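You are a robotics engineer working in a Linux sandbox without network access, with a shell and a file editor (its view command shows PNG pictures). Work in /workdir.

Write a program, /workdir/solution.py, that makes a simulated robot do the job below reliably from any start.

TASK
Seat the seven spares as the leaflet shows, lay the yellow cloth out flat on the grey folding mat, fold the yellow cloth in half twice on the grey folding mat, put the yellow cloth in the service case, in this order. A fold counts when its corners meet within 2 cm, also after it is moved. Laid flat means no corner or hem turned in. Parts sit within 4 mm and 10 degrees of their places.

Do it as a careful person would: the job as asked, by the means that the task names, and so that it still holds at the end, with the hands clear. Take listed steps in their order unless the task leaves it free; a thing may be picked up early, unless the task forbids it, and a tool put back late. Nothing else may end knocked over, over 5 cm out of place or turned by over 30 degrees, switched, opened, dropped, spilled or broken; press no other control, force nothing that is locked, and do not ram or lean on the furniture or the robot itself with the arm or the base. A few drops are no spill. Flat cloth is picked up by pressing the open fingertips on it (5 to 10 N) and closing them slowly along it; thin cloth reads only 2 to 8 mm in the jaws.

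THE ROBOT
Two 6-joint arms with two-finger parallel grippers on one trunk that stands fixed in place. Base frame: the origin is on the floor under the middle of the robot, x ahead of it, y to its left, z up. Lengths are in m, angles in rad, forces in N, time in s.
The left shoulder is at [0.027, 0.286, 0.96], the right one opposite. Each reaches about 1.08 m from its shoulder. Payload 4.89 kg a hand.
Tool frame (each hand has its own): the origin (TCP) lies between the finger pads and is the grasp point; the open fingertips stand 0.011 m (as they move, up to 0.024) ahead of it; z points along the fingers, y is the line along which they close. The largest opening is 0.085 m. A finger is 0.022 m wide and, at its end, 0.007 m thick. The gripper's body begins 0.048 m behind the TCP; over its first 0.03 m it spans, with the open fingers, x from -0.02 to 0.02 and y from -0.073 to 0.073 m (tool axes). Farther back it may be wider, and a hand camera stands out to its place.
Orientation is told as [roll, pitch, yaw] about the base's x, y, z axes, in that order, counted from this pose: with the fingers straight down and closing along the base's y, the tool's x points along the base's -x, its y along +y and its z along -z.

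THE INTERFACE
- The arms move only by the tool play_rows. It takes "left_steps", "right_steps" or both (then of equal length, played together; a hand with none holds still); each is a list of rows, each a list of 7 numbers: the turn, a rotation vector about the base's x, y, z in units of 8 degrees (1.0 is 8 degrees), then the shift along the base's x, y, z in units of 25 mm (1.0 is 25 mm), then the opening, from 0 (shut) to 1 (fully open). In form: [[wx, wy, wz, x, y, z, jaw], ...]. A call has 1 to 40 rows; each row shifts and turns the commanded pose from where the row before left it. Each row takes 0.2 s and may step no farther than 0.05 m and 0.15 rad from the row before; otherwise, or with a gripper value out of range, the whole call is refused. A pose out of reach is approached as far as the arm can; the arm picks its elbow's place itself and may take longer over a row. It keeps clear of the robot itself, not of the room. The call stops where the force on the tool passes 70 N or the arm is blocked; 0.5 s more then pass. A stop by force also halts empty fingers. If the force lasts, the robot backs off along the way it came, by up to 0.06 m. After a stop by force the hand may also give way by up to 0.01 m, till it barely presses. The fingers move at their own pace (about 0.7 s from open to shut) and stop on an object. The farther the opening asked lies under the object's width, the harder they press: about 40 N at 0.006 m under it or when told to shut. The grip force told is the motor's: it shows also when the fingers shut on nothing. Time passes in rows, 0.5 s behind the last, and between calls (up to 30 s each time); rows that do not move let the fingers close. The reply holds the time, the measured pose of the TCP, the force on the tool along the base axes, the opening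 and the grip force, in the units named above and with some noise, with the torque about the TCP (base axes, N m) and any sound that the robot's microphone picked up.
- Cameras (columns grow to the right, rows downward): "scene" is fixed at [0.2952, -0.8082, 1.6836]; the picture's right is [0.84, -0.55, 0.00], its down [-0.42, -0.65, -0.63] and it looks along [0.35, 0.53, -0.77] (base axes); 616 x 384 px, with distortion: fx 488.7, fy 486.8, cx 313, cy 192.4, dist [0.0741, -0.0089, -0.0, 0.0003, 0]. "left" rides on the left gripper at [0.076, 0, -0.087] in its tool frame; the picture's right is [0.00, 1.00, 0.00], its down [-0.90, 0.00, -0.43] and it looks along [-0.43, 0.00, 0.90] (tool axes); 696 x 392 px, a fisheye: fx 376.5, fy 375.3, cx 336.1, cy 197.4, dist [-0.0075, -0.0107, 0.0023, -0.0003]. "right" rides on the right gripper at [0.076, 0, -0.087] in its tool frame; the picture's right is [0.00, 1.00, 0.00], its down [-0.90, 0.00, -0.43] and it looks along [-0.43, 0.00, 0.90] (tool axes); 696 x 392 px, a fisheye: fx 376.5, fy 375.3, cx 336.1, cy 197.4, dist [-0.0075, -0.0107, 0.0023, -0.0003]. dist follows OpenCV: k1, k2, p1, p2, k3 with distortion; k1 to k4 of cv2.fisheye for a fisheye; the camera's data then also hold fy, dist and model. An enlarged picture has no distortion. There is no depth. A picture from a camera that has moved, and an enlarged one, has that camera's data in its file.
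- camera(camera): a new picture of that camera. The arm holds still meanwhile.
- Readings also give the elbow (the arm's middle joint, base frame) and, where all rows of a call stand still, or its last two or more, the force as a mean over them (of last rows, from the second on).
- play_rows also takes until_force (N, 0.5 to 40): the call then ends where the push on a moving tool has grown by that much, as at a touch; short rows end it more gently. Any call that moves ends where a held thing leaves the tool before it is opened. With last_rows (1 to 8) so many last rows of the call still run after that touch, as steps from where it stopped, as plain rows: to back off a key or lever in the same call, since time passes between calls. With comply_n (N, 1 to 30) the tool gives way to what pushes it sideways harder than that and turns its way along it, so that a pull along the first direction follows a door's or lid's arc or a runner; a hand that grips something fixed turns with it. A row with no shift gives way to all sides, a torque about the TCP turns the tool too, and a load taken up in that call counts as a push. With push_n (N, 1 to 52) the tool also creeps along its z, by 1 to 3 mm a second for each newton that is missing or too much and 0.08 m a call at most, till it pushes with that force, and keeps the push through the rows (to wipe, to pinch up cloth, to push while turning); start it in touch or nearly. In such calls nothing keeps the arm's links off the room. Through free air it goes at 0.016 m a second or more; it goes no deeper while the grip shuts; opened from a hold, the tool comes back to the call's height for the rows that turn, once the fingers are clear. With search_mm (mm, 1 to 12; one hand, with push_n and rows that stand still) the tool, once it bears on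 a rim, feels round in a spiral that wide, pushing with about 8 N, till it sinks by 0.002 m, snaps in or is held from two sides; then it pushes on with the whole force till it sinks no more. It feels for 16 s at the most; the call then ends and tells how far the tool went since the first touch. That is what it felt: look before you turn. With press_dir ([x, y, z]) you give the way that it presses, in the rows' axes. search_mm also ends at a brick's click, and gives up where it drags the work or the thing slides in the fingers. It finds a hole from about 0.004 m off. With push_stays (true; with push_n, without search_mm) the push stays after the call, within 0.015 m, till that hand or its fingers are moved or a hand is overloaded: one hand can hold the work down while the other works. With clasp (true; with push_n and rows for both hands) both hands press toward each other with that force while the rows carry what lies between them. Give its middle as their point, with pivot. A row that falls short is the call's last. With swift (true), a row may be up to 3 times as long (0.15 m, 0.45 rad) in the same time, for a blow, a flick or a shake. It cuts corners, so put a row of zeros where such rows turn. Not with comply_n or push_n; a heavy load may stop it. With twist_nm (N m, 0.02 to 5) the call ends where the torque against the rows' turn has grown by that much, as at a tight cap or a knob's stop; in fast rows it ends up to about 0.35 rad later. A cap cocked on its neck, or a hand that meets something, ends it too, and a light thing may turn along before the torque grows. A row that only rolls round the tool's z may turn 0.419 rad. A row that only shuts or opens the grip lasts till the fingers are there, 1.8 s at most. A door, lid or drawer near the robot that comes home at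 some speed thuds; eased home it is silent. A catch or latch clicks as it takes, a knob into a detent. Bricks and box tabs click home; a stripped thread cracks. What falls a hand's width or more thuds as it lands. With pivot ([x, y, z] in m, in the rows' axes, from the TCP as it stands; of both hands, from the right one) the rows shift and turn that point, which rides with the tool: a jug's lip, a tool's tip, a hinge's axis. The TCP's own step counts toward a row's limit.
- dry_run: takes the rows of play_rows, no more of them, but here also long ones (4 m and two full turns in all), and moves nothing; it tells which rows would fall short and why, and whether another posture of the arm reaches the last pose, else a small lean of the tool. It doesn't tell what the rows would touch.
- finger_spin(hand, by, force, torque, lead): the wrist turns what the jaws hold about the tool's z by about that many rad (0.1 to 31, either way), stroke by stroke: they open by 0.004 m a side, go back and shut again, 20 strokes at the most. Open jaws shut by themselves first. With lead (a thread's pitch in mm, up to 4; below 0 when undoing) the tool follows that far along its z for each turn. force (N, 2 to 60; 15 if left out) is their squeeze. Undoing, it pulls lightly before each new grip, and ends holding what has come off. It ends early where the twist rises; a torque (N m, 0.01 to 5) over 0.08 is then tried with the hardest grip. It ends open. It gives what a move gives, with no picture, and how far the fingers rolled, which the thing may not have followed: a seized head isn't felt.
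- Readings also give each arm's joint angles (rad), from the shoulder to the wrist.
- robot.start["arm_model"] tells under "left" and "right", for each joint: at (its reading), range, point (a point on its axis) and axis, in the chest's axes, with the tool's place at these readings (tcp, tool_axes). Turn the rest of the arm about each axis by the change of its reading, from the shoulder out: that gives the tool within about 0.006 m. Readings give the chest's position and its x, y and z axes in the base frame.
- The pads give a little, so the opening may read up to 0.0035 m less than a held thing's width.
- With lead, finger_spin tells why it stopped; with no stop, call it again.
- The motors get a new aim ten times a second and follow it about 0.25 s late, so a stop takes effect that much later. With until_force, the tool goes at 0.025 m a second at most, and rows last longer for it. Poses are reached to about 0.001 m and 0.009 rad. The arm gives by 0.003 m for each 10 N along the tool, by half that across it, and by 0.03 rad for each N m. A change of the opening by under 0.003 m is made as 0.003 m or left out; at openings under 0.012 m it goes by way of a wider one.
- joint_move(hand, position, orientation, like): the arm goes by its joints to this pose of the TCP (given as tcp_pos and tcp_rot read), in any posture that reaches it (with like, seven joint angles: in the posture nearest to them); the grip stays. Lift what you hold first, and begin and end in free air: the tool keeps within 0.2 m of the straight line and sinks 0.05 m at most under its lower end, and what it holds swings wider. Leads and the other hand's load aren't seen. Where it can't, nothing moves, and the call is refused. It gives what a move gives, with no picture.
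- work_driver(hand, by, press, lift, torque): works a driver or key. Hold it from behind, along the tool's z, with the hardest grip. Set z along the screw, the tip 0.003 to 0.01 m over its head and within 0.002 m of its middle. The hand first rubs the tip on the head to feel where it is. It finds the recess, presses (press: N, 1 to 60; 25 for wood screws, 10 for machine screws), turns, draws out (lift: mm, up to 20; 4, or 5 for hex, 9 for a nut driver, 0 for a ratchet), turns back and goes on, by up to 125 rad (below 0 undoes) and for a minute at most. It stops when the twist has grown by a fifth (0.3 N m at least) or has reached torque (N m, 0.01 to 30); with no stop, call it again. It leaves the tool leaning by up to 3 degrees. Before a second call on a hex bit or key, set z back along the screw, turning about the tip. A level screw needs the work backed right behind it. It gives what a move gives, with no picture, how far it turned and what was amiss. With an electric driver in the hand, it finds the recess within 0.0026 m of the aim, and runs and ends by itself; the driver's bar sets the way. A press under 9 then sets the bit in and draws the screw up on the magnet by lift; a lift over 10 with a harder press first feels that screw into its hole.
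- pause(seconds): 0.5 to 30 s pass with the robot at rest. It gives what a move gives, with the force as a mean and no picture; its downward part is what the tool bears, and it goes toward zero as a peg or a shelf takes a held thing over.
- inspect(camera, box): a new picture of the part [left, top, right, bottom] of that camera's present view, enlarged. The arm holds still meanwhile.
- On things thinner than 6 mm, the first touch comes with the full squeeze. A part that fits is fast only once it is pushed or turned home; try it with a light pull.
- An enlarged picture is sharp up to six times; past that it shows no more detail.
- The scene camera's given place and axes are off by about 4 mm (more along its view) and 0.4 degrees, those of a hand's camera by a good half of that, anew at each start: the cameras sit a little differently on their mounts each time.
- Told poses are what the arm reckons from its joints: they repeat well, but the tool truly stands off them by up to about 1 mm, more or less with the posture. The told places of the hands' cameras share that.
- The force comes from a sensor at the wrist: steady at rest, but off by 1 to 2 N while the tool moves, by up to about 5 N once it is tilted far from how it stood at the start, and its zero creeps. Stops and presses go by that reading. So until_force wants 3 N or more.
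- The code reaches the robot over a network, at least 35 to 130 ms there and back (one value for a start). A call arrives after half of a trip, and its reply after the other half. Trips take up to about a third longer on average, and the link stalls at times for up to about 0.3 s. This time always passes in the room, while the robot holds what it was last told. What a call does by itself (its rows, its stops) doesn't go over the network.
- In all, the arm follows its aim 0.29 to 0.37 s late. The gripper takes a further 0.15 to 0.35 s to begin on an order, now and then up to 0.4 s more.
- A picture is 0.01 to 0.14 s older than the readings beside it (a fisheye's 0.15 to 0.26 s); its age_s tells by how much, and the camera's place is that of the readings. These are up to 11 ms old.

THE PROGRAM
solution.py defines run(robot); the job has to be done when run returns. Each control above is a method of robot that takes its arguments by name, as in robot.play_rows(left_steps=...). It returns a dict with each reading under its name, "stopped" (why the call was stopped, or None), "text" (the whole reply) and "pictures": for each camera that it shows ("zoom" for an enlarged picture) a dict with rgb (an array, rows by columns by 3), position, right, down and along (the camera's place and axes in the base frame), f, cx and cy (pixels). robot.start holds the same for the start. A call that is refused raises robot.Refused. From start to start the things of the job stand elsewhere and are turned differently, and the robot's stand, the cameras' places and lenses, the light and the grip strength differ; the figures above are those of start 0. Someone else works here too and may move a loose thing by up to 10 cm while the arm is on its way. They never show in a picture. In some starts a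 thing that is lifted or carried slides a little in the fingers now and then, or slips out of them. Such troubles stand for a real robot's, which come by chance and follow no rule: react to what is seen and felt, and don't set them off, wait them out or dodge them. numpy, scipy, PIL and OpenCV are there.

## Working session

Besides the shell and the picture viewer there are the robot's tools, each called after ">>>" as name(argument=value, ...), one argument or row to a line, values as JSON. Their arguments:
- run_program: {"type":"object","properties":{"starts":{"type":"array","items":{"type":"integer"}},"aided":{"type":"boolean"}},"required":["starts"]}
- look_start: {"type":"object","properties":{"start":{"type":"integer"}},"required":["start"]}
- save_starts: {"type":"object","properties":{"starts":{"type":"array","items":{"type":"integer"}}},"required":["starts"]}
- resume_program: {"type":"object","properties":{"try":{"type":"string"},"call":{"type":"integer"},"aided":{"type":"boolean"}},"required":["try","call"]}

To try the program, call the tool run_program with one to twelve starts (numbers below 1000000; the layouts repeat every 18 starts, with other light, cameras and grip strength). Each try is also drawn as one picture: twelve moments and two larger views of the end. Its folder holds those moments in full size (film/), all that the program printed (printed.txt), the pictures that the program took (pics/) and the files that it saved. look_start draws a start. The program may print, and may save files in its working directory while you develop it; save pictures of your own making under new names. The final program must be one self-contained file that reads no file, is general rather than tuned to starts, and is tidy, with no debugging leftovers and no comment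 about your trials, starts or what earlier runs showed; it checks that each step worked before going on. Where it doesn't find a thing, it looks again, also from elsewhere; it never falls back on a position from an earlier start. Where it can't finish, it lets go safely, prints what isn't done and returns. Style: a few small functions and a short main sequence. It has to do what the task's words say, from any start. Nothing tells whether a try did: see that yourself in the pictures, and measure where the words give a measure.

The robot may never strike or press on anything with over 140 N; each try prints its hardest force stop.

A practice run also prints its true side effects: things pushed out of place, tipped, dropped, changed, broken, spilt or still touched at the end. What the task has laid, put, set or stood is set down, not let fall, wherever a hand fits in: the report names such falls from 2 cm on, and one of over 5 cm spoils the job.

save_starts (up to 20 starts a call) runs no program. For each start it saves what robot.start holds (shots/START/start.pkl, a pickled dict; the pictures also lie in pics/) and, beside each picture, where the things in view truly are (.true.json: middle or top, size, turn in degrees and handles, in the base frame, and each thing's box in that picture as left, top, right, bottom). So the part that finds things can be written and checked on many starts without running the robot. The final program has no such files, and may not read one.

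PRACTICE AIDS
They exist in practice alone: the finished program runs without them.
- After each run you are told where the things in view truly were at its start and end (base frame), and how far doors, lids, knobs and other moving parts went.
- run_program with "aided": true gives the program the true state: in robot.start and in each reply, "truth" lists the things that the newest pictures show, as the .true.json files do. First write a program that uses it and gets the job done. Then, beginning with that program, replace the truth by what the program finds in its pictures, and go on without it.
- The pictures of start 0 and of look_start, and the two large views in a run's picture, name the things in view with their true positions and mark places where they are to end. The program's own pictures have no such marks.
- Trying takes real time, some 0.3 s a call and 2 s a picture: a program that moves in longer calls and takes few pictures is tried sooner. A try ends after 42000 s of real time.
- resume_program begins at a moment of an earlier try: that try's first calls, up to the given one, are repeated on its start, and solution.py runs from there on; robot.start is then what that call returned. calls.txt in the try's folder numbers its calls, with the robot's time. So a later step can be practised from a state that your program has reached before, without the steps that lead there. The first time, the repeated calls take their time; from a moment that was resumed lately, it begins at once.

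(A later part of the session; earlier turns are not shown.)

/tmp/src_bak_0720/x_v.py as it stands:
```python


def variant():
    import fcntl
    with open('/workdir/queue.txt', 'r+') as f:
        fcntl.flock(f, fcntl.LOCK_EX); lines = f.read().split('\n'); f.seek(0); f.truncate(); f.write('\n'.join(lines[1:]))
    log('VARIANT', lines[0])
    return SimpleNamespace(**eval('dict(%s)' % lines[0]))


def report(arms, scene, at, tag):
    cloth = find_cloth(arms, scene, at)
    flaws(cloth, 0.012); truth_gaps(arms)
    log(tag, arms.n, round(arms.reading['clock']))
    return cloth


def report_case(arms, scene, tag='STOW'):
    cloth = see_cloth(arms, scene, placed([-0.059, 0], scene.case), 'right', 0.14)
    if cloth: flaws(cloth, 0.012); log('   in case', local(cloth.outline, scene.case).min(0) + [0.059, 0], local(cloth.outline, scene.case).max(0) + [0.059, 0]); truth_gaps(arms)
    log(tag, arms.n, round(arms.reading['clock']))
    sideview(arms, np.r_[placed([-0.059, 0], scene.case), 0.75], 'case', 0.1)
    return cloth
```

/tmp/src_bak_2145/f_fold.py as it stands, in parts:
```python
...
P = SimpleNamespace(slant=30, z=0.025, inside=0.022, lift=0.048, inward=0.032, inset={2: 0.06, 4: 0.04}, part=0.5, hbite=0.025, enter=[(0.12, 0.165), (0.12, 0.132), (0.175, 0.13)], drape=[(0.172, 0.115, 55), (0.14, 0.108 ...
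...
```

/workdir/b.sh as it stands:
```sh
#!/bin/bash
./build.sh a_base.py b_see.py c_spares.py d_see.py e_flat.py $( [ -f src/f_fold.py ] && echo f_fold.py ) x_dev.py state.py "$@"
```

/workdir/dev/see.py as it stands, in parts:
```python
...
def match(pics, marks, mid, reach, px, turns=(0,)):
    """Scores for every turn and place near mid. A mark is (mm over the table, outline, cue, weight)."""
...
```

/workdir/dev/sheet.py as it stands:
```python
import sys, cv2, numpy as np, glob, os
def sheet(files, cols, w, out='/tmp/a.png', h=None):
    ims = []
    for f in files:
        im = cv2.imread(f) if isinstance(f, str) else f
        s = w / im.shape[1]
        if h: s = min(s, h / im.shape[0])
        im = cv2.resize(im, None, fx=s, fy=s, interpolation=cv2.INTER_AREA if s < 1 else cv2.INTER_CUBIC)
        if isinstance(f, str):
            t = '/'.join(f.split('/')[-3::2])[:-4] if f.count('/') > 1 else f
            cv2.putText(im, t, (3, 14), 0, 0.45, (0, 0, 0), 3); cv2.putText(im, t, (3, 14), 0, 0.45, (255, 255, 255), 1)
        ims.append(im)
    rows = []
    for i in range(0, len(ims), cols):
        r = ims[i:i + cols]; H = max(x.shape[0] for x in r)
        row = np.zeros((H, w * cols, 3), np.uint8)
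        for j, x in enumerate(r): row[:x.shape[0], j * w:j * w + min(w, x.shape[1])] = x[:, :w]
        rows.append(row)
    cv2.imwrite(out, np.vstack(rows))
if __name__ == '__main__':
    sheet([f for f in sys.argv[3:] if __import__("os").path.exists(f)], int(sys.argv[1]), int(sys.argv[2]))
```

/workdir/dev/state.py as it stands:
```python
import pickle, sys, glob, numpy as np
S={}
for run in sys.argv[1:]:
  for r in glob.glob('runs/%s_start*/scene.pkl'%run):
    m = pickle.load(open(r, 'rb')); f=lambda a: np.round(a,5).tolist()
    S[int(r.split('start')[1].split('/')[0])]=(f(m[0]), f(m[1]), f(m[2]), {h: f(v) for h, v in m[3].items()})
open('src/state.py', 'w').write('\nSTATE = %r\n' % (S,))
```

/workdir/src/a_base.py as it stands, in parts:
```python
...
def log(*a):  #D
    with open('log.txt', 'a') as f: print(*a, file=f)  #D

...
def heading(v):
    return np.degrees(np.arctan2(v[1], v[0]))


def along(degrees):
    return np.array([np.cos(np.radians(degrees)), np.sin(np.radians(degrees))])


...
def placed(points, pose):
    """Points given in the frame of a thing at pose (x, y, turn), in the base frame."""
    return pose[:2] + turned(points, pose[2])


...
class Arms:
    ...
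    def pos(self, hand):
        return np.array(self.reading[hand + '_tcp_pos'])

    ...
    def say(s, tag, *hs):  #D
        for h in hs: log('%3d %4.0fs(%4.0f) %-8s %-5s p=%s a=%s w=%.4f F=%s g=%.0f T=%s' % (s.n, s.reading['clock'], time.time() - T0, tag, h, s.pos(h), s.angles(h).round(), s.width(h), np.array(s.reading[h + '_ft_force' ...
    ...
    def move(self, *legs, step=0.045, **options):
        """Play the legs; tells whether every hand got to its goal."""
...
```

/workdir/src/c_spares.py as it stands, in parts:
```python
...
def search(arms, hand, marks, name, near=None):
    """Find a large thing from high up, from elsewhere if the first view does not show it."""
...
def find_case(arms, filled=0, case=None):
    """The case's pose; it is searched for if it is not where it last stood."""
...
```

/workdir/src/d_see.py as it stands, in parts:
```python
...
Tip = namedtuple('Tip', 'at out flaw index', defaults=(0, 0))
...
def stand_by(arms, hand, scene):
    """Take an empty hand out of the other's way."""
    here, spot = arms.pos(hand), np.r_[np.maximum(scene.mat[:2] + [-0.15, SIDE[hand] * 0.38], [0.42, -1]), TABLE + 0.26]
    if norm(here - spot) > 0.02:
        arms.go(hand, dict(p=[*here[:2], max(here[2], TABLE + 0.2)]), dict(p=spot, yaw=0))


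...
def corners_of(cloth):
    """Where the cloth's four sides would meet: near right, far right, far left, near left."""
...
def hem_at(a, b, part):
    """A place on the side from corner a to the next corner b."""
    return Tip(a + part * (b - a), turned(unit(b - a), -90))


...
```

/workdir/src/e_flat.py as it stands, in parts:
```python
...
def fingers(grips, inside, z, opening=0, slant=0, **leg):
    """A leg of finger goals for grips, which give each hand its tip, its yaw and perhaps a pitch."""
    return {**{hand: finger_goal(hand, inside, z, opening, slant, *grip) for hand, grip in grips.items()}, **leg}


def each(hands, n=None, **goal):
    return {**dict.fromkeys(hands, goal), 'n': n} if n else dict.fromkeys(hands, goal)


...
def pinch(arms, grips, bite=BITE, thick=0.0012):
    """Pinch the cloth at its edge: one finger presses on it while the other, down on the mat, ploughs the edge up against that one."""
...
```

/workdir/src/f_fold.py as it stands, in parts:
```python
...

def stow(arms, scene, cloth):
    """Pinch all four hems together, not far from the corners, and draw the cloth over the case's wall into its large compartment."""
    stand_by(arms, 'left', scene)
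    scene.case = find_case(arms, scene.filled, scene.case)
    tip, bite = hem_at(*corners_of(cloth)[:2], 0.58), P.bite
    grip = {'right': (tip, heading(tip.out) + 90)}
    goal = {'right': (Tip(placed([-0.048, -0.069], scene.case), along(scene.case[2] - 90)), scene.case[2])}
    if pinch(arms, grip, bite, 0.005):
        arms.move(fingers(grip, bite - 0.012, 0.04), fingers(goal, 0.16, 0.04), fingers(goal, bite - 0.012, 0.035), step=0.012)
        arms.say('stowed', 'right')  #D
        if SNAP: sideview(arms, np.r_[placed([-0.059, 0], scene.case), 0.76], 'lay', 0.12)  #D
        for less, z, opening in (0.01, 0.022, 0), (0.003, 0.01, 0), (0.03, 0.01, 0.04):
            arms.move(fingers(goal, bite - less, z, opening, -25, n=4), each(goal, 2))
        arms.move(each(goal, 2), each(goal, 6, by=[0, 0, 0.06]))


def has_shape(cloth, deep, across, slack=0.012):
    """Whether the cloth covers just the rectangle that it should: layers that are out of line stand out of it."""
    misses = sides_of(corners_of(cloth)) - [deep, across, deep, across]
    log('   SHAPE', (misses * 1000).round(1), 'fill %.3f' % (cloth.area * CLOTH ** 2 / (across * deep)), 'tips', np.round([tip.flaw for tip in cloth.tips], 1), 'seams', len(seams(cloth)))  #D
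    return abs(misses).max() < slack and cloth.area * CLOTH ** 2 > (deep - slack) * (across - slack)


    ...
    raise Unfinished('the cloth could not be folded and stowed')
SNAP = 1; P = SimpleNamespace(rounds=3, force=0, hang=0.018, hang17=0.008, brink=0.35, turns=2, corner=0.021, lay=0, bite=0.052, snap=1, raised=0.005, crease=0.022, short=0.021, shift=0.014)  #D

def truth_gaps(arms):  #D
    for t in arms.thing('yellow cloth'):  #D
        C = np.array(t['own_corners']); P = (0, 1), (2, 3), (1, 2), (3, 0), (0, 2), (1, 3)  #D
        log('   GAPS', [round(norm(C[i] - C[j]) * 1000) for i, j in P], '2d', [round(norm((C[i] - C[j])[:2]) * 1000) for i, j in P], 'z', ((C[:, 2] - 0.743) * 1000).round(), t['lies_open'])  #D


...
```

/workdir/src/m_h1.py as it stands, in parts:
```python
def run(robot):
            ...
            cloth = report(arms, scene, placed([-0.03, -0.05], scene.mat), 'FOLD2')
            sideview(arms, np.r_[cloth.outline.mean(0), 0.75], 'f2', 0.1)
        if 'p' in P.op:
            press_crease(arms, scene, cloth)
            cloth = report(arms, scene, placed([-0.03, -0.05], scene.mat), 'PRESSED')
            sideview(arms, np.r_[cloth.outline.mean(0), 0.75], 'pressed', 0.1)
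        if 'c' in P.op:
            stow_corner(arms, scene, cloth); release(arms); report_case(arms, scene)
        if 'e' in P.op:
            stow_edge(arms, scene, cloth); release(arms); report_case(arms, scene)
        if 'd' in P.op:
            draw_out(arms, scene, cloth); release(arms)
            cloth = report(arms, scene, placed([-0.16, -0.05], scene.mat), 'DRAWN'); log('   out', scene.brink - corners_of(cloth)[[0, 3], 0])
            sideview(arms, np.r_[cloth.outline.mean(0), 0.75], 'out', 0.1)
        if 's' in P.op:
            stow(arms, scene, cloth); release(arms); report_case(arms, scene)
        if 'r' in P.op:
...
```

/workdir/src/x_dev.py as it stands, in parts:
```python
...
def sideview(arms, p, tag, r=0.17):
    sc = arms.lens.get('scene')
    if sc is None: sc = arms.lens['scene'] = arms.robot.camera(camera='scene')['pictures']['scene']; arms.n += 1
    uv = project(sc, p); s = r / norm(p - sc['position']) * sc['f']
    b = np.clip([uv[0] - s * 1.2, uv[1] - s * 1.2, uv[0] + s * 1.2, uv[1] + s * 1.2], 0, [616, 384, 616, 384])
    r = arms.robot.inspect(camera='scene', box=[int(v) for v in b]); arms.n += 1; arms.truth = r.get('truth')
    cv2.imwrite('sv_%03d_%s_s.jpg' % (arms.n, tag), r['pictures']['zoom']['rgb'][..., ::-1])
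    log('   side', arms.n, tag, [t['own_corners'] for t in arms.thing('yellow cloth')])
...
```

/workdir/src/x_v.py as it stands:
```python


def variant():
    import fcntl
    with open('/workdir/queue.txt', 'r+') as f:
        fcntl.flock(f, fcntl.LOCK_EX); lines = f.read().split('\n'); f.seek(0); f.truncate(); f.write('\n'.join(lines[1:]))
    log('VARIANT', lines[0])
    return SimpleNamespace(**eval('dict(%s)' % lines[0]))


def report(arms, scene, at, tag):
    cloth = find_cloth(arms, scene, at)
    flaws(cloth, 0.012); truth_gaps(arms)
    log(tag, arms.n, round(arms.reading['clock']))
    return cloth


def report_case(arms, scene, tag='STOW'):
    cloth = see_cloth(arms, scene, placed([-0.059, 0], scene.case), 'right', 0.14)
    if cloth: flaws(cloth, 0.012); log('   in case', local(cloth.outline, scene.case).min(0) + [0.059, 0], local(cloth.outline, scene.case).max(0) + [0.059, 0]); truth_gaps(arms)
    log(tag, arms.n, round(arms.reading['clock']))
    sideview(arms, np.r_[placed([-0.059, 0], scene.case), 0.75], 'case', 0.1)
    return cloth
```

```bash
cd /workdir; cat src/m_h1.py | head -20 >/dev/null; python3 - <<'E'
import re
s=open('src/f_fold.py').read()
a=s.index('def stow('); b=s.index('def has_shape')
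s=s[:a]+'''def stow(arms, scene, cloth):
    """Pinch all four hems together, not far from the corners, and draw the cloth over the case's wall into its large compartment."""
    stand_by(arms, 'left', scene)
    scene.case = find_case(arms, scene.filled, scene.case)
    tip, bite = hem_at(*corners_of(cloth)[:2], P.part), P.bite
    grip = {'right': (tip, heading(tip.out) + 90)}
    goal = {'right': (Tip(placed([-0.059 + 0.135 * (P.part - 0.5), -0.07], scene.case), along(scene.case[2] - 90)), scene.case[2])}
    if pinch(arms, grip, bite, 0.005):
        for name, legs in P.path:
            arms.move(*[fingers(dict(grip=grip, goal=goal)[name], *leg) for leg in legs], each(goal, 2), step=0.012)
            arms.say('stow', 'right')  #D
            if SNAP: sideview(arms, arms.pos('right') + [0, 0.03, -0.03], 'lay', 0.12); truth_gaps(arms)  #D
        arms.move(each(goal, 6, by=[0, 0, 0.06]))


'''+s[b:]
s=s.replace("bite=0.052,","bite=0.047, part=0.55, path=[('grip', [(0.035, 0.04)]), ('goal', [(0.16, 0.04), (0.04, 0.035), (0.047, 0.014)]), ('goal', [(0.027, 0.014, 0.04)])],")
open('src/f_fold.py','w').write(s)
E
python3 dev/state.py 107 128 133; ./b.sh x_v.py x_s.py m_h1.py
cat > queue.txt <<'E'
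s=117, op='s', snap=1, bite=0.05, path=[('grip', [(0.06, 0.05, 0, 10), (0.085, 0.085, 0, 50)]), ('goal', [(0.16, 0.04, 0, 45), (0.033, 0.03, 0, 45)]), ('goal', [(0.033, 0.03, 0.03, 45)]), ('goal', [(0.0, 0.03, 0.03, 45)])]
s=103, op='s', snap=1, bite=0.05, path=[('grip', [(0.06, 0.05, 0, 10), (0.085, 0.085, 0, 50)]), ('goal', [(0.16, 0.04, 0, 45), (0.033, 0.03, 0, 45)]), ('goal', [(0.033, 0.03, 0.03, 45)]), ('goal', [(0.0, 0.03, 0.03, 45)])]
E
```

```text
1756 solution.py
```

>>> resume_program(
  try="128_start117",
  call=266,
  aided=true,
)

```text
start 117: the program ran to its end; ended at 539 s after 30 calls; force stops 0; side effects: none; picture: runs/134_start117/film.png
truly, at the start (base frame, m): oil bottle middle [0.596, -0.418, 0.782], turned -74.0 degrees; grease pot middle [0.727, -0.577, 0.762], turned 83.0 degrees; filter cartridge middle [0.535, -0.46, 0.764], turned -36.0 degrees; spare relay middle [0.771, -0.384, 0.762], turned -3.0 degrees; shock absorber middle [0.689, -0.383, 0.77], turned -36.0 degrees; suction cup middle [0.827, -0.437, 0.761], turned 128.0 degrees; suction cup middle [0.541, -0.405, 0.761], turned -92.0 degrees; yellow cloth middle [0.605, 0.3, 0.759], its own corners [[0.655, 0.361, 0.741], [0.65, 0.301, 0.741], [0.519, 0.244, 0.741], [0.649, 0.259, 0.741]], 24% lying open; grey folding mat top [0.688, 0.043, 0.742], turned -90.0 degrees; case top [0.611, -0.25, 0.744], turned -90.0 degrees; service case middle [0.67, -0.25, 0.752], turned -90.0 degrees
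truly, at the end (base frame, m): oil bottle middle [0.596, -0.418, 0.782], turned -74.0 degrees; grease pot middle [0.727, -0.577, 0.762], turned 83.0 degrees; filter cartridge middle [0.535, -0.46, 0.764], turned -36.0 degrees; spare relay middle [0.771, -0.384, 0.762], turned -3.0 degrees; shock absorber middle [0.689, -0.383, 0.77], turned -36.0 degrees; suction cup middle [0.827, -0.437, 0.761], turned 128.0 degrees; suction cup middle [0.541, -0.405, 0.761], turned -92.0 degrees; yellow cloth middle [0.611, -0.263, 0.751], its own corners [[0.663, -0.334, 0.745], [0.673, -0.319, 0.745], [0.663, -0.334, 0.751], [0.671, -0.335, 0.745]], 25% lying open; grey folding mat top [0.688, 0.043, 0.742], turned -90.0 degrees; case top [0.611, -0.25, 0.744], turned -90.0 degrees; service case middle [0.67, -0.25, 0.752], turned -90.0 degrees; yellow plug middle [0.662, 0.714, 0.747], turned -90.0 degrees
```

>>> resume_program(
  try="107_start103",
  call=216,
  aided=true,
)

```text
start 103: the program ran to its end; ended at 469 s after 30 calls; force stops 0; side effects: none; picture: runs/135_start103/film.png
truly, at the start (base frame, m): oil bottle middle [0.629, -0.302, 0.782], turned 110.0 degrees; grease pot middle [0.757, -0.445, 0.762], turned -88.0 degrees; filter cartridge middle [0.938, -0.156, 0.764], turned -130.0 degrees; spare relay middle [0.847, -0.306, 0.762], turned -53.0 degrees; shock absorber middle [0.693, -0.402, 0.77], turned -120.0 degrees; suction cup middle [0.921, -0.241, 0.761], turned -131.0 degrees; suction cup middle [0.77, -0.298, 0.761], turned 11.0 degrees; yellow cloth middle [0.667, 0.476, 0.757], its own corners [[0.698, 0.539, 0.741], [0.663, 0.471, 0.741], [0.618, 0.352, 0.748], [0.591, 0.523, 0.741]], 27% lying open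; grey folding mat top [0.738, 0.193, 0.742], turned -90.0 degrees; case top [0.661, -0.1, 0.744], turned -90.0 degrees; service case middle [0.72, -0.1, 0.752], turned -90.0 degrees
truly, at the end (base frame, m): oil bottle middle [0.629, -0.302, 0.782], turned 110.0 degrees; grease pot middle [0.757, -0.445, 0.762], turned -88.0 degrees; filter cartridge middle [0.938, -0.156, 0.764], turned -130.0 degrees; spare relay middle [0.847, -0.306, 0.762], turned -53.0 degrees; shock absorber middle [0.693, -0.402, 0.77], turned -120.0 degrees; suction cup middle [0.921, -0.241, 0.761], turned -131.0 degrees; suction cup middle [0.77, -0.298, 0.761], turned 11.0 degrees; yellow cloth middle [0.663, -0.115, 0.749], its own corners [[0.73, -0.177, 0.745], [0.726, -0.181, 0.754], [0.719, -0.19, 0.75], [0.717, -0.162, 0.745]], 26% lying open; grey folding mat top [0.738, 0.193, 0.742], turned -90.0 degrees; case top [0.661, -0.1, 0.744], turned -90.0 degrees; service case middle [0.72, -0.1, 0.752], turned -90.0 degrees; yellow plug middle [0.712, 0.864, 0.747], turned -90.0 degrees
```

```bash
cd /workdir; for r in runs/134_* runs/135_*; do grep -E "GAPS|stow|STOP|SHORT|Error|pinch" $r/log.txt | cut -c1-200; done; python3 dev/sheet.py 5 380 runs/134_*/sv_*_s.jpg runs/135_*/sv_*_s.jpg
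```

```text
   GAPS [8, 9, 8, 8, 4, 10] 2d [8, 8, 6, 8, 2, 10] z [2. 0. 5. 2.] 0.25
 16  520s(  25) pinch    right p=[ 0.6739 -0.0494  0.7758] a=[ 1. -0. 13.] w=0.0072 F=[ 0.9  0.5 -0.1] g=28 T=[-0.08  0.13  0.  ]
 17  523s(  35) stow     right p=[ 0.6749 -0.0197  0.8487] a=[ 1.  0. 50.] w=0.0068 F=[ 1.5 -0.6 -0.3] g=26 T=[-0.03  0.13  0.13]
   GAPS [12, 13, 19, 16, 23, 15] 2d [12, 5, 16, 16, 20, 15] z [71. 72. 82. 70.] 0.15
 20  530s(  57) stow     right p=[ 0.6164 -0.3049  0.793 ] a=[ 0.  0. 45.] w=0.0068 F=[ 1.5 -0.3  0. ] g=27 T=[-0.02  0.15  0.13]
   GAPS [13, 12, 20, 16, 22, 16] 2d [13, 4, 16, 16, 19, 16] z [16. 15. 27. 16.] 0.21
 22  531s(  62) stow     right p=[ 0.6168 -0.2945  0.8042] a=[ 0.  0. 45.] w=0.0300 F=[ 0.9 -0.9 -0.1] g=0 T=[0.07 0.08 0.07]
   GAPS [31, 7, 39, 16, 17, 34] 2d [19, 5, 10, 13, 9, 8] z [26.  2. 40. 35.] 0.22
 24  533s(  66) stow     right p=[ 0.6174 -0.3274  0.804 ] a=[ 0.  0. 45.] w=0.0300 F=[1.3 0.  0.1] g=0 T=[-0.02  0.14  0.11]
   GAPS [19, 16, 24, 8, 15, 17] 2d [19, 7, 19, 8, 1, 17] z [ 2.  2. 17.  3.] 0.25
   GAPS [18, 10, 19, 8, 6, 16] 2d [18, 8, 18, 8, 0, 16] z [2. 2. 8. 2.] 0.25
   GAPS [9, 13, 4, 3, 10, 12] 2d [1, 4, 4, 1, 4, 0] z [ 3. 12. 12.  0.] 0.26
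 16  450s( 704) pinch    right p=[0.7152 0.0784 0.7753] a=[-1. -0. 13.] w=0.0076 F=[ 0.2 -0.3 -0.2] g=23 T=[ 0.07  0.03 -0.03]
 17  453s( 722) stow     right p=[0.7148 0.1062 0.8484] a=[-1.  0. 50.] w=0.0072 F=[ 0.8  0.9 -0.2] g=22 T=[-0.07 -0.05 -0.01]
   GAPS [14, 36, 12, 12, 26, 24] 2d [7, 25, 7, 11, 14, 18] z [74. 86. 96. 70.] 0.16
 20  459s( 752) stow     right p=[ 0.6678 -0.1592  0.7936] a=[ 0. -0. 45.] w=0.0072 F=[0.3 0.9 0.4] g=22 T=[-0.12 -0.06 -0.06]
   GAPS [15, 38, 11, 13, 26, 27] 2d [7, 26, 7, 12, 14, 19] z [20. 33. 42. 14.] 0.23
 22  461s( 758) stow     right p=[ 0.6675 -0.1488  0.8043] a=[-0. -0. 45.] w=0.0299 F=[0.3 0.2 0.5] g=0 T=[-0.04 -0.09 -0.06]
   GAPS [51, 57, 15, 19, 63, 45] 2d [30, 16, 5, 19, 31, 17] z [ 2. 43. 57.  2.] 0.25
 24  462s( 763) stow     right p=[ 0.6671 -0.182   0.8037] a=[-0. -0. 45.] w=0.0299 F=[0.3 1.6 1.1] g=0 T=[-0.24 -0.06 -0.08]
   GAPS [11, 31, 13, 20, 23, 22] 2d [5, 26, 11, 20, 16, 20] z [ 2. 12. 19.  2.] 0.26
   GAPS [11, 29, 12, 20, 18, 23] 2d [6, 28, 11, 20, 17, 21] z [ 2. 11.  7.  2.] 0.26
```

```bash
cd /workdir; cat > queue.txt <<'E'
s=117, op='s', snap=1, bite=0.05, part=0.8, path=[('grip', [(0.06, 0.05, 0, 10), (0.08, 0.07, 0, 50)]), ('goal', [(0.16, 0.04, 0, 45), (0.033, 0.03, 0, 45)]), ('goal', [(0.033, 0.03, 0.03, 45)]), ('goal', [(0.0, 0.03, 0.03, 45)])]
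s=103, op='s', snap=1, bite=0.05, part=0.8, path=[('grip', [(0.06, 0.05, 0, 10), (0.08, 0.07, 0, 50)]), ('goal', [(0.16, 0.04, 0, 45), (0.033, 0.03, 0, 45)]), ('goal', [(0.033, 0.03, 0.03, 45)]), ('goal', [(0.0, 0.03, 0.03, 45)])]
E
```

```text
(no output)
```

>>> resume_program(
  try="128_start117",
  call=266,
  aided=true,
)

```text
start 117: the program ran to its end; ended at 542 s after 30 calls; force stops 0; side effects: none; picture: runs/136_start117/film.png
truly, at the start (base frame, m): oil bottle middle [0.596, -0.418, 0.782], turned -74.0 degrees; grease pot middle [0.727, -0.577, 0.762], turned 83.0 degrees; filter cartridge middle [0.535, -0.46, 0.764], turned -36.0 degrees; spare relay middle [0.771, -0.384, 0.762], turned -3.0 degrees; shock absorber middle [0.689, -0.383, 0.77], turned -36.0 degrees; suction cup middle [0.827, -0.437, 0.761], turned 128.0 degrees; suction cup middle [0.541, -0.405, 0.761], turned -92.0 degrees; yellow cloth middle [0.605, 0.3, 0.759], its own corners [[0.655, 0.361, 0.741], [0.65, 0.301, 0.741], [0.519, 0.244, 0.741], [0.649, 0.259, 0.741]], 24% lying open; grey folding mat top [0.688, 0.043, 0.742], turned -90.0 degrees; case top [0.611, -0.25, 0.744], turned -90.0 degrees; service case middle [0.67, -0.25, 0.752], turned -90.0 degrees
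truly, at the end (base frame, m): oil bottle middle [0.596, -0.418, 0.782], turned -74.0 degrees; grease pot middle [0.727, -0.577, 0.762], turned 83.0 degrees; filter cartridge middle [0.535, -0.46, 0.764], turned -36.0 degrees; spare relay middle [0.771, -0.384, 0.762], turned -3.0 degrees; shock absorber middle [0.689, -0.383, 0.77], turned -36.0 degrees; suction cup middle [0.827, -0.437, 0.761], turned 128.0 degrees; suction cup middle [0.541, -0.405, 0.761], turned -92.0 degrees; yellow cloth middle [0.619, -0.253, 0.757], its own corners [[0.663, -0.326, 0.745], [0.659, -0.293, 0.745], [0.661, -0.327, 0.752], [0.666, -0.327, 0.746]], 20% lying open; grey folding mat top [0.688, 0.043, 0.742], turned -90.0 degrees; case top [0.611, -0.25, 0.744], turned -90.0 degrees; service case middle [0.67, -0.25, 0.752], turned -90.0 degrees; yellow plug middle [0.662, 0.714, 0.747], turned -90.0 degrees
```

>>> resume_program(
  try="107_start103",
  call=216,
  aided=true,
)

```text
start 103: the program ran to its end; ended at 468 s after 30 calls; force stops 0; side effects: none; picture: runs/137_start103/film.png
truly, at the start (base frame, m): oil bottle middle [0.629, -0.302, 0.782], turned 110.0 degrees; grease pot middle [0.757, -0.445, 0.762], turned -88.0 degrees; filter cartridge middle [0.938, -0.156, 0.764], turned -130.0 degrees; spare relay middle [0.847, -0.306, 0.762], turned -53.0 degrees; shock absorber middle [0.693, -0.402, 0.77], turned -120.0 degrees; suction cup middle [0.921, -0.241, 0.761], turned -131.0 degrees; suction cup middle [0.77, -0.298, 0.761], turned 11.0 degrees; yellow cloth middle [0.667, 0.476, 0.757], its own corners [[0.698, 0.539, 0.741], [0.663, 0.471, 0.741], [0.618, 0.352, 0.748], [0.591, 0.523, 0.741]], 27% lying open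; grey folding mat top [0.738, 0.193, 0.742], turned -90.0 degrees; case top [0.661, -0.1, 0.744], turned -90.0 degrees; service case middle [0.72, -0.1, 0.752], turned -90.0 degrees
truly, at the end (base frame, m): oil bottle middle [0.629, -0.302, 0.782], turned 110.0 degrees; grease pot middle [0.757, -0.445, 0.762], turned -88.0 degrees; filter cartridge middle [0.938, -0.156, 0.764], turned -130.0 degrees; spare relay middle [0.847, -0.306, 0.762], turned -53.0 degrees; shock absorber middle [0.693, -0.402, 0.77], turned -120.0 degrees; suction cup middle [0.921, -0.241, 0.761], turned -131.0 degrees; suction cup middle [0.77, -0.298, 0.761], turned 11.0 degrees; yellow cloth middle [0.67, -0.11, 0.753], its own corners [[0.722, -0.18, 0.746], [0.714, -0.187, 0.747], [0.706, -0.191, 0.746], [0.722, -0.178, 0.745]], 24% lying open; grey folding mat top [0.738, 0.193, 0.742], turned -90.0 degrees; case top [0.661, -0.1, 0.744], turned -90.0 degrees; service case middle [0.72, -0.1, 0.752], turned -90.0 degrees; yellow plug middle [0.712, 0.864, 0.747], turned -90.0 degrees
```

```bash
cd /workdir; for r in runs/136_* runs/137_*; do grep -E "GAPS|stow|STOP|SHORT|Error|pinch" $r/log.txt | cut -c1-200; done; python3 dev/sheet.py 5 380 runs/136_*/sv_*_s.jpg runs/137_*/sv_*_s.jpg
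```

```text
   GAPS [8, 9, 8, 8, 4, 10] 2d [8, 8, 6, 8, 2, 10] z [2. 0. 5. 2.] 0.25
 16  523s(  40) pinch    right p=[ 0.71   -0.0484  0.7754] a=[ 1. -0. 13.] w=0.0087 F=[ 0.6  0.2 -0.3] g=30 T=[-0.05  0.1  -0.02]
 17  526s(  53) stow     right p=[ 0.7099 -0.024   0.8336] a=[ 2.  0. 50.] w=0.0072 F=[ 1.2 -0.6 -0.2] g=23 T=[-0.01  0.11  0.11]
   GAPS [8, 6, 14, 10, 6, 16] 2d [6, 6, 12, 10, 6, 14] z [78. 73. 80. 80.] 0.17
 20  532s(  84) stow     right p=[ 0.6514 -0.3048  0.7929] a=[-0. -0. 45.] w=0.0072 F=[ 1.5 -0.3  0. ] g=24 T=[-0.02  0.15  0.12]
   GAPS [8, 6, 13, 10, 6, 15] 2d [6, 6, 11, 9, 6, 13] z [36. 31. 38. 38.] 0.18
 22  534s(  91) stow     right p=[ 0.6505 -0.2945  0.804 ] a=[-0. -0. 45.] w=0.0300 F=[ 1.6 -0.8 -0.1] g=0 T=[0.08 0.14 0.13]
   GAPS [16, 5, 19, 10, 9, 18] 2d [6, 4, 5, 10, 9, 9] z [39. 24. 42. 40.] 0.18
 24  536s(  96) stow     right p=[ 0.6516 -0.3275  0.8039] a=[ 0.  0. 45.] w=0.0300 F=[ 1.3 -0.4  0. ] g=0 T=[0.01 0.14 0.11]
   GAPS [32, 11, 47, 22, 29, 41] 2d [32, 5, 32, 10, 5, 33] z [ 8.  2. 37. 27.] 0.2
   GAPS [33, 8, 35, 3, 7, 35] 2d [33, 5, 34, 3, 2, 35] z [2. 2. 9. 3.] 0.2
   GAPS [9, 13, 4, 3, 10, 12] 2d [1, 4, 4, 1, 4, 0] z [ 3. 12. 12.  0.] 0.26
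 16  449s(  37) pinch    right p=[0.7502 0.0766 0.776 ] a=[-0.  0. 13.] w=0.0072 F=[0.3 0.5 0.8] g=20 T=[ 0.   -0.01 -0.01]
 17  452s(  54) stow     right p=[0.7498 0.1017 0.8321] a=[-0.  0. 50.] w=0.0068 F=[0.5 0.7 0.5] g=19 T=[-0.14 -0.07 -0.03]
   GAPS [10, 27, 8, 12, 18, 21] 2d [7, 21, 3, 12, 9, 19] z [70. 78. 85. 68.] 0.17
 20  458s(  83) stow     right p=[ 0.702  -0.156   0.7946] a=[-0. -0. 45.] w=0.0068 F=[0.4 1.  0.2] g=18 T=[-0.1  -0.05 -0.04]
   GAPS [10, 26, 8, 13, 17, 22] 2d [6, 19, 4, 13, 8, 19] z [32. 40. 47. 29.] 0.2
 22  460s(  89) stow     right p=[ 0.7007 -0.1438  0.8037] a=[-0.  0. 45.] w=0.0295 F=[0.2 0.3 0.3] g=0 T=[-0.04 -0.1  -0.08]
   GAPS [9, 23, 3, 13, 12, 20] 2d [7, 7, 1, 1, 8, 6] z [38. 44. 47. 25.] 0.2
 24  461s(  95) stow     right p=[ 0.7015 -0.1774  0.8037] a=[-0.  0. 45.] w=0.0295 F=[0.5 0.7 0.7] g=0 T=[-0.09 -0.05 -0.03]
   GAPS [37, 42, 9, 2, 42, 36] 2d [12, 4, 6, 2, 6, 10] z [ 2. 37. 44.  2.] 0.23
   GAPS [11, 21, 9, 2, 19, 12] 2d [11, 21, 9, 2, 19, 12] z [3. 4. 3. 2.] 0.24
```

View /tmp/a.png

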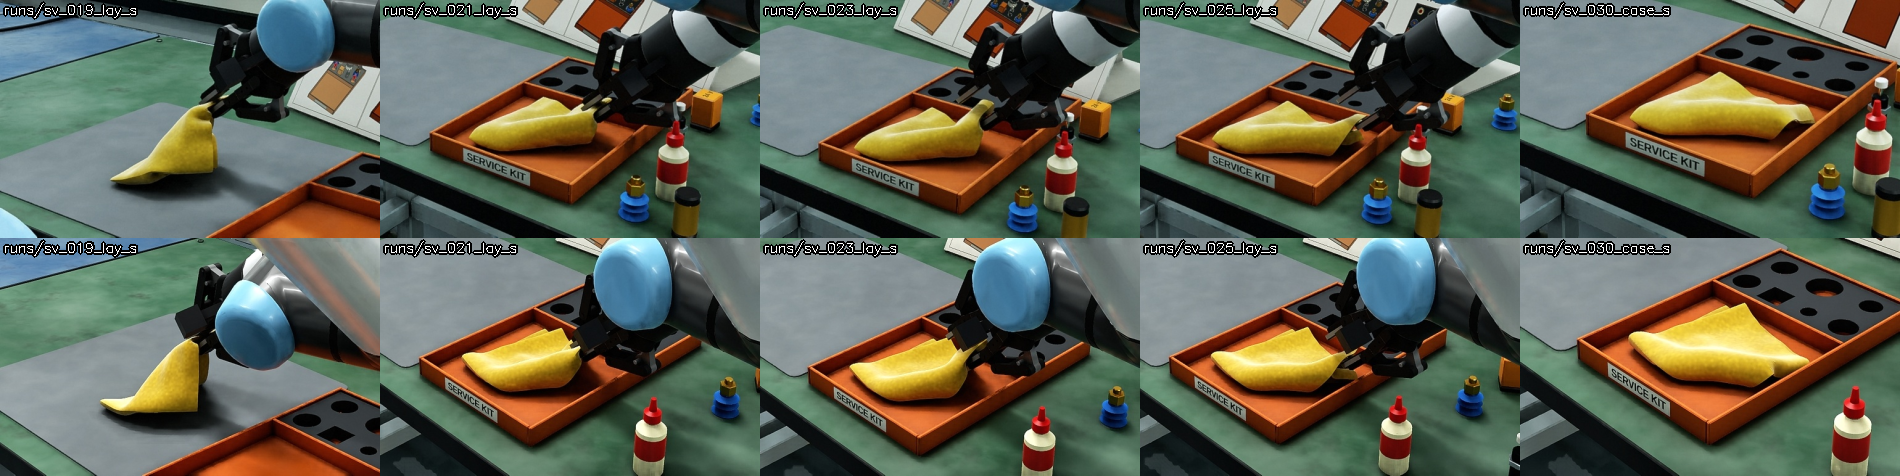

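```bash
cd /workdir; cat >> src/x_s.py <<'E'


def stow_nose(arms, scene, cloth):
    stand_by(arms, 'left', scene)
    scene.case = find_case(arms, scene.filled, scene.case)
    near_right, _, _, near_left = corners_of(cloth)
    nose, bite = hem_at(near_left, near_right, P.part), P.bite
    start, end = heading(-nose.out), scene.case[2] + 90
    middle, lane = nose.at - 0.07 * nose.out, placed([-0.059, 0.2], scene.case)

    def at(centre, way):
        return {'right': (Tip(centre - 0.07 * along(way), -along(way)), way - 90)}

    def curve(part):
        turn = start + part * (end - start)
        return at(middle + (lane - middle) * [np.sin(part * np.pi / 2), 1 - np.cos(part * np.pi / 2)], turn)

    goal = at(placed([-0.059, P.fin], scene.case), end)
    if pinch(arms, curve(0), bite, 0.005):
        def show():
            arms.say('stow', 'right')
            if SNAP: sideview(arms, arms.pos('right') + [0.02, 0.03, -0.03], 'lay', 0.12); truth_gaps(arms)
        show()
        arms.move(*[fingers(curve(part), bite - 0.01, P.z0 + part * (0.035 - P.z0)) for part in np.linspace(0, 1, 7)], each(goal, 2), step=0.012); show()
        arms.move(fingers(goal, 0.16, 0.04), fingers(goal, bite - 0.007, 0.035), fingers(goal, bite, 0.014), each(goal, 2), step=0.012); show()
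        arms.move(fingers(goal, bite - 0.02, 0.014, 0.04, n=4), each(goal, 4), each(goal, 6, by=[0, 0, 0.06]))
E
sed -i "s/        if 'e' in P.op:/        if 'n' in P.op:\n            stow_nose(arms, scene, cloth); release(arms); report_case(arms, scene)\n        if 'e' in P.op:/" src/m_h1.py
./b.sh x_v.py x_s.py m_h1.py
cat > queue.txt <<'E'
s=117, op='n', snap=1, bite=0.04, part=0.5, fin=0, z0=0.02
s=103, op='n', snap=1, bite=0.04, part=0.5, fin=0, z0=0.02
E
```

```text
1784 solution.py
```

>>> resume_program(
  try="128_start117",
  call=266,
  aided=true,
)

```text
start 117: the program ran to its end; ended at 540 s after 27 calls; force stops 0; side effects: none; picture: runs/138_start117/film.png
truly, at the start (base frame, m): oil bottle middle [0.596, -0.418, 0.782], turned -74.0 degrees; grease pot middle [0.727, -0.577, 0.762], turned 83.0 degrees; filter cartridge middle [0.535, -0.46, 0.764], turned -36.0 degrees; spare relay middle [0.771, -0.384, 0.762], turned -3.0 degrees; shock absorber middle [0.689, -0.383, 0.77], turned -36.0 degrees; suction cup middle [0.827, -0.437, 0.761], turned 128.0 degrees; suction cup middle [0.541, -0.405, 0.761], turned -92.0 degrees; yellow cloth middle [0.605, 0.3, 0.759], its own corners [[0.655, 0.361, 0.741], [0.65, 0.301, 0.741], [0.519, 0.244, 0.741], [0.649, 0.259, 0.741]], 24% lying open; grey folding mat top [0.688, 0.043, 0.742], turned -90.0 degrees; case top [0.611, -0.25, 0.744], turned -90.0 degrees; service case middle [0.67, -0.25, 0.752], turned -90.0 degrees
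truly, at the end (base frame, m): oil bottle middle [0.596, -0.418, 0.782], turned -74.0 degrees; grease pot middle [0.727, -0.577, 0.762], turned 83.0 degrees; filter cartridge middle [0.535, -0.46, 0.764], turned -36.0 degrees; spare relay middle [0.771, -0.384, 0.762], turned -3.0 degrees; shock absorber middle [0.689, -0.383, 0.77], turned -36.0 degrees; suction cup middle [0.827, -0.437, 0.761], turned 128.0 degrees; suction cup middle [0.541, -0.405, 0.761], turned -92.0 degrees; yellow cloth middle [0.615, -0.245, 0.749], its own corners [[0.686, -0.179, 0.749], [0.682, -0.181, 0.745], [0.685, -0.197, 0.751], [0.683, -0.186, 0.751]], 26% lying open; grey folding mat top [0.688, 0.043, 0.742], turned -90.0 degrees; case top [0.611, -0.25, 0.744], turned -90.0 degrees; service case middle [0.67, -0.25, 0.752], turned -90.0 degrees; yellow plug middle [0.662, 0.714, 0.747], turned -90.0 degrees
```

>>> resume_program(
  try="107_start103",
  call=216,
  aided=true,
)

```text
start 103: the program ran to its end; ended at 470 s after 27 calls; force stops 0; side effects: none; picture: runs/139_start103/film.png
truly, at the start (base frame, m): oil bottle middle [0.629, -0.302, 0.782], turned 110.0 degrees; grease pot middle [0.757, -0.445, 0.762], turned -88.0 degrees; filter cartridge middle [0.938, -0.156, 0.764], turned -130.0 degrees; spare relay middle [0.847, -0.306, 0.762], turned -53.0 degrees; shock absorber middle [0.693, -0.402, 0.77], turned -120.0 degrees; suction cup middle [0.921, -0.241, 0.761], turned -131.0 degrees; suction cup middle [0.77, -0.298, 0.761], turned 11.0 degrees; yellow cloth middle [0.667, 0.476, 0.757], its own corners [[0.698, 0.539, 0.741], [0.663, 0.471, 0.741], [0.618, 0.352, 0.748], [0.591, 0.523, 0.741]], 27% lying open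; grey folding mat top [0.738, 0.193, 0.742], turned -90.0 degrees; case top [0.661, -0.1, 0.744], turned -90.0 degrees; service case middle [0.72, -0.1, 0.752], turned -90.0 degrees
truly, at the end (base frame, m): oil bottle middle [0.629, -0.302, 0.782], turned 110.0 degrees; grease pot middle [0.757, -0.445, 0.762], turned -88.0 degrees; filter cartridge middle [0.938, -0.156, 0.764], turned -130.0 degrees; spare relay middle [0.847, -0.306, 0.762], turned -53.0 degrees; shock absorber middle [0.693, -0.402, 0.77], turned -120.0 degrees; suction cup middle [0.921, -0.241, 0.761], turned -131.0 degrees; suction cup middle [0.77, -0.298, 0.761], turned 11.0 degrees; yellow cloth middle [0.664, -0.103, 0.748], its own corners [[0.734, -0.035, 0.749], [0.724, -0.044, 0.758], [0.731, -0.052, 0.753], [0.734, -0.035, 0.745]], 27% lying open; grey folding mat top [0.738, 0.193, 0.742], turned -90.0 degrees; case top [0.661, -0.1, 0.744], turned -90.0 degrees; service case middle [0.72, -0.1, 0.752], turned -90.0 degrees; yellow plug middle [0.712, 0.864, 0.747], turned -90.0 degrees
```

```bash
cd /workdir; for r in runs/138_* runs/139_*; do grep -E "GAPS|stow|STOP|SHORT|Error|pinch" $r/log.txt | cut -c1-200; done; python3 dev/sheet.py 4 450 runs/138_*/sv_*_s.jpg runs/139_*/sv_*_s.jpg
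```

```text
   GAPS [8, 9, 8, 8, 4, 10] 2d [8, 8, 6, 8, 2, 10] z [2. 0. 5. 2.] 0.25
 16  524s(  34) pinch    right p=[ 0.6229 -0.0164  0.7759] a=[-89.  -0.  13.] w=0.0101 F=[ 1.4  0.7 -0.7] g=30 T=[-0.09  0.15 -0.03]
 16  524s(  34) stow     right p=[ 0.6229 -0.0164  0.7759] a=[-89.  -0.  13.] w=0.0101 F=[ 1.4  0.7 -0.7] g=30 T=[-0.09  0.15 -0.03]
   GAPS [7, 14, 8, 7, 8, 12] 2d [7, 14, 6, 7, 7, 12] z [2. 0. 5. 2.] 0.23
 19  528s(  51) stow     right p=[ 0.6098 -0.0923  0.8016] a=[ 0.  0. -0.] w=0.0036 F=[ 0.6  0.7 -0.6] g=10 T=[-0.1   0.1  -0.03]
   GAPS [6, 15, 14, 6, 18, 7] 2d [6, 15, 12, 4, 17, 3] z [2. 0. 7. 6.] 0.2
 21  533s(  77) stow     right p=[ 0.6114 -0.2813  0.781 ] a=[-0. -0.  0.] w=0.0036 F=[1.  0.  1.7] g=10 T=[-0.01  0.07 -0.01]
   GAPS [6, 11, 17, 9, 19, 8] 2d [5, 11, 16, 9, 19, 5] z [6. 2. 8. 8.] 0.23
   GAPS [6, 11, 17, 8, 18, 8] 2d [4, 11, 16, 8, 18, 5] z [6. 2. 8. 8.] 0.26
   GAPS [9, 13, 4, 3, 10, 12] 2d [1, 4, 4, 1, 4, 0] z [ 3. 12. 12.  0.] 0.26
 16  453s(  30) pinch    right p=[0.6678 0.1116 0.7748] a=[-91.   0.  12.] w=0.0032 F=[0.5 0.2 0.1] g=24 T=[0.01 0.08 0.03]
 16  453s(  30) stow     right p=[0.6678 0.1116 0.7748] a=[-91.   0.  12.] w=0.0032 F=[0.5 0.2 0.1] g=24 T=[0.01 0.08 0.03]
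   GAPS [12, 14, 13, 5, 13, 16] 2d [7, 10, 12, 2, 12, 5] z [ 5. 15. 10.  0.] 0.23
 19  458s(  52) stow     right p=[0.6607 0.0547 0.8006] a=[-0. -0.  0.] w=0.0032 F=[-0.4 -0.1  0.4] g=24 T=[ 0.01 -0.04 -0.03]
   GAPS [15, 16, 13, 5, 15, 18] 2d [12, 12, 12, 2, 14, 12] z [ 5. 14. 10.  0.] 0.21
 21  463s(  75) stow     right p=[ 0.6602 -0.1363  0.7817] a=[-0.  0.  0.] w=0.0032 F=[ 1.  -0.3  3.3] g=24 T=[ 0.    0.08 -0.02]
   GAPS [17, 18, 11, 4, 17, 19] 2d [14, 16, 11, 1, 16, 13] z [ 6. 15. 11.  2.] 0.23
   GAPS [16, 19, 12, 4, 18, 19] 2d [13, 17, 11, 0, 17, 13] z [ 6. 15. 10.  2.] 0.27
```

View /tmp/a.png

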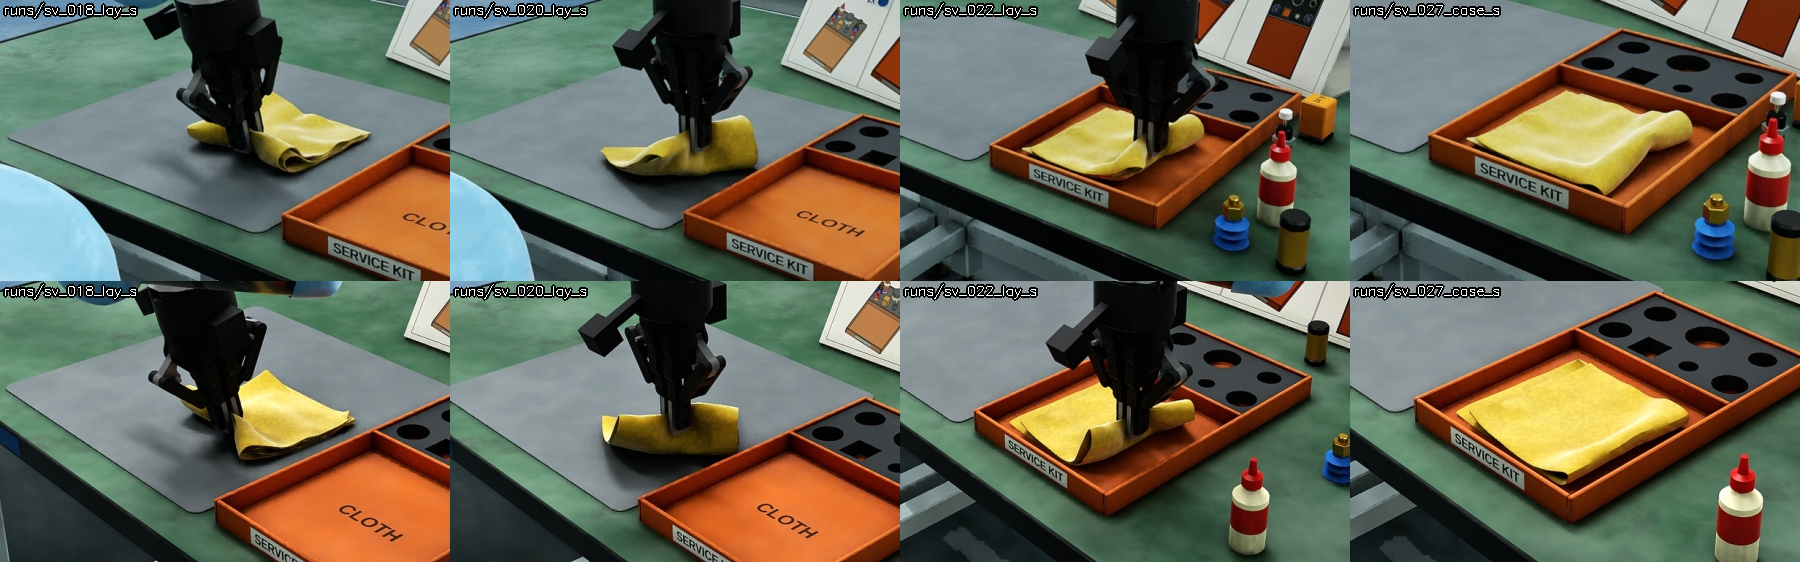

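```bash
cd /workdir; cat > dev/nose.py <<'E'
import sys,glob,re,numpy as np
for run in sys.argv[1:]:
  for r in sorted(glob.glob('runs/%s_start*'%run), key=lambda r:int(r.split('start')[1])):
    yaw=-90; order=None; out=''
    for l in open(r+'/log.txt'):
        if 'VARIANT' in l: print(r,l.strip())
        m=re.search(r' stow .* a=\[\s*(\S+).*w=(\S+)',l)
        if m: yaw=float(m[1]); out+=' w%.1f'%(float(m[2])*1000)
        m=re.match(r'\s+cloth \d+ \w+ area \S+ \S+ (\[\[.*\]\])',l) or re.match(r'\s+side \d+ lay \[(\[\[.*\]\])\]',l)
        if m:
            C=np.array(eval(m[1]))
            if order is None: order=np.argsort(C[:,2]); 
            a=np.radians(yaw+90); D=(C[order]-C[order[0]])*1000
            out+=' | t%s s%s'%(np.round(D[1:,0]*np.cos(a)+D[1:,1]*np.sin(a)).astype(int),np.round(-D[1:,0]*np.sin(a)+D[1:,1]*np.cos(a)).astype(int))
    print('   ',re.sub(' +',' ',out))
E
python3 dev/nose.py 138 139
cat > queue.txt <<'E'
s=117, op='n', snap=1, bite=0.055, part=0.5, fin=0, z0=0.02
s=103, op='n', snap=1, bite=0.055, part=0.5, fin=0, z0=0.02
s=117, op='n', snap=1, bite=0.028, part=0.5, fin=0, z0=0.02
s=103, op='n', snap=1, bite=0.028, part=0.5, fin=0, z0=0.02
E
```

```text
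runs/138_start117 VARIANT s=117, op='n', snap=1, bite=0.04, part=0.5, fin=0, z0=0.02
     | t[0 8 0] s[-8 -6 -6] w10.1 | t[ 4 11 -3] s[-6 -4 -5] w3.6 | t[ 3 3 -11] s[-5 -1 5] w3.6 | t[ 3 -5 -16] s[-4 -1 -3] | t[ 2 -5 -16] s[-4 -1 -3]
runs/139_start103 VARIANT s=103, op='n', snap=1, bite=0.04, part=0.5, fin=0, z0=0.02
     | t[ 0 0 -3] s[-1 0 -3] w3.2 | t[ 2 -1 -10] s[-1 5 -3] w3.2 | t[ 2 4 -8] s[-1 11 9] w3.2 | t[ 0 -9 -16] s[-1 10 2] | t[ 0 -9 -17] s[ 0 10 3]
```

>>> resume_program(
  try="128_start117",
  call=266,
  aided=true,
)

```text
start 117: the program ran to its end; ended at 540 s after 27 calls; force stops 0; side effects: none; picture: runs/140_start117/film.png
truly, at the start (base frame, m): oil bottle middle [0.596, -0.418, 0.782], turned -74.0 degrees; grease pot middle [0.727, -0.577, 0.762], turned 83.0 degrees; filter cartridge middle [0.535, -0.46, 0.764], turned -36.0 degrees; spare relay middle [0.771, -0.384, 0.762], turned -3.0 degrees; shock absorber middle [0.689, -0.383, 0.77], turned -36.0 degrees; suction cup middle [0.827, -0.437, 0.761], turned 128.0 degrees; suction cup middle [0.541, -0.405, 0.761], turned -92.0 degrees; yellow cloth middle [0.605, 0.3, 0.759], its own corners [[0.655, 0.361, 0.741], [0.65, 0.301, 0.741], [0.519, 0.244, 0.741], [0.649, 0.259, 0.741]], 24% lying open; grey folding mat top [0.688, 0.043, 0.742], turned -90.0 degrees; case top [0.611, -0.25, 0.744], turned -90.0 degrees; service case middle [0.67, -0.25, 0.752], turned -90.0 degrees
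truly, at the end (base frame, m): oil bottle middle [0.596, -0.418, 0.782], turned -74.0 degrees; grease pot middle [0.727, -0.577, 0.762], turned 83.0 degrees; filter cartridge middle [0.535, -0.46, 0.764], turned -36.0 degrees; spare relay middle [0.771, -0.384, 0.762], turned -3.0 degrees; shock absorber middle [0.689, -0.383, 0.77], turned -36.0 degrees; suction cup middle [0.827, -0.437, 0.761], turned 128.0 degrees; suction cup middle [0.541, -0.405, 0.761], turned -92.0 degrees; yellow cloth middle [0.615, -0.251, 0.75], its own corners [[0.683, -0.193, 0.749], [0.676, -0.176, 0.745], [0.682, -0.201, 0.75], [0.68, -0.186, 0.75]], 25% lying open; grey folding mat top [0.688, 0.043, 0.742], turned -90.0 degrees; case top [0.611, -0.25, 0.744], turned -90.0 degrees; service case middle [0.67, -0.25, 0.752], turned -90.0 degrees; yellow plug middle [0.662, 0.714, 0.747], turned -90.0 degrees
```

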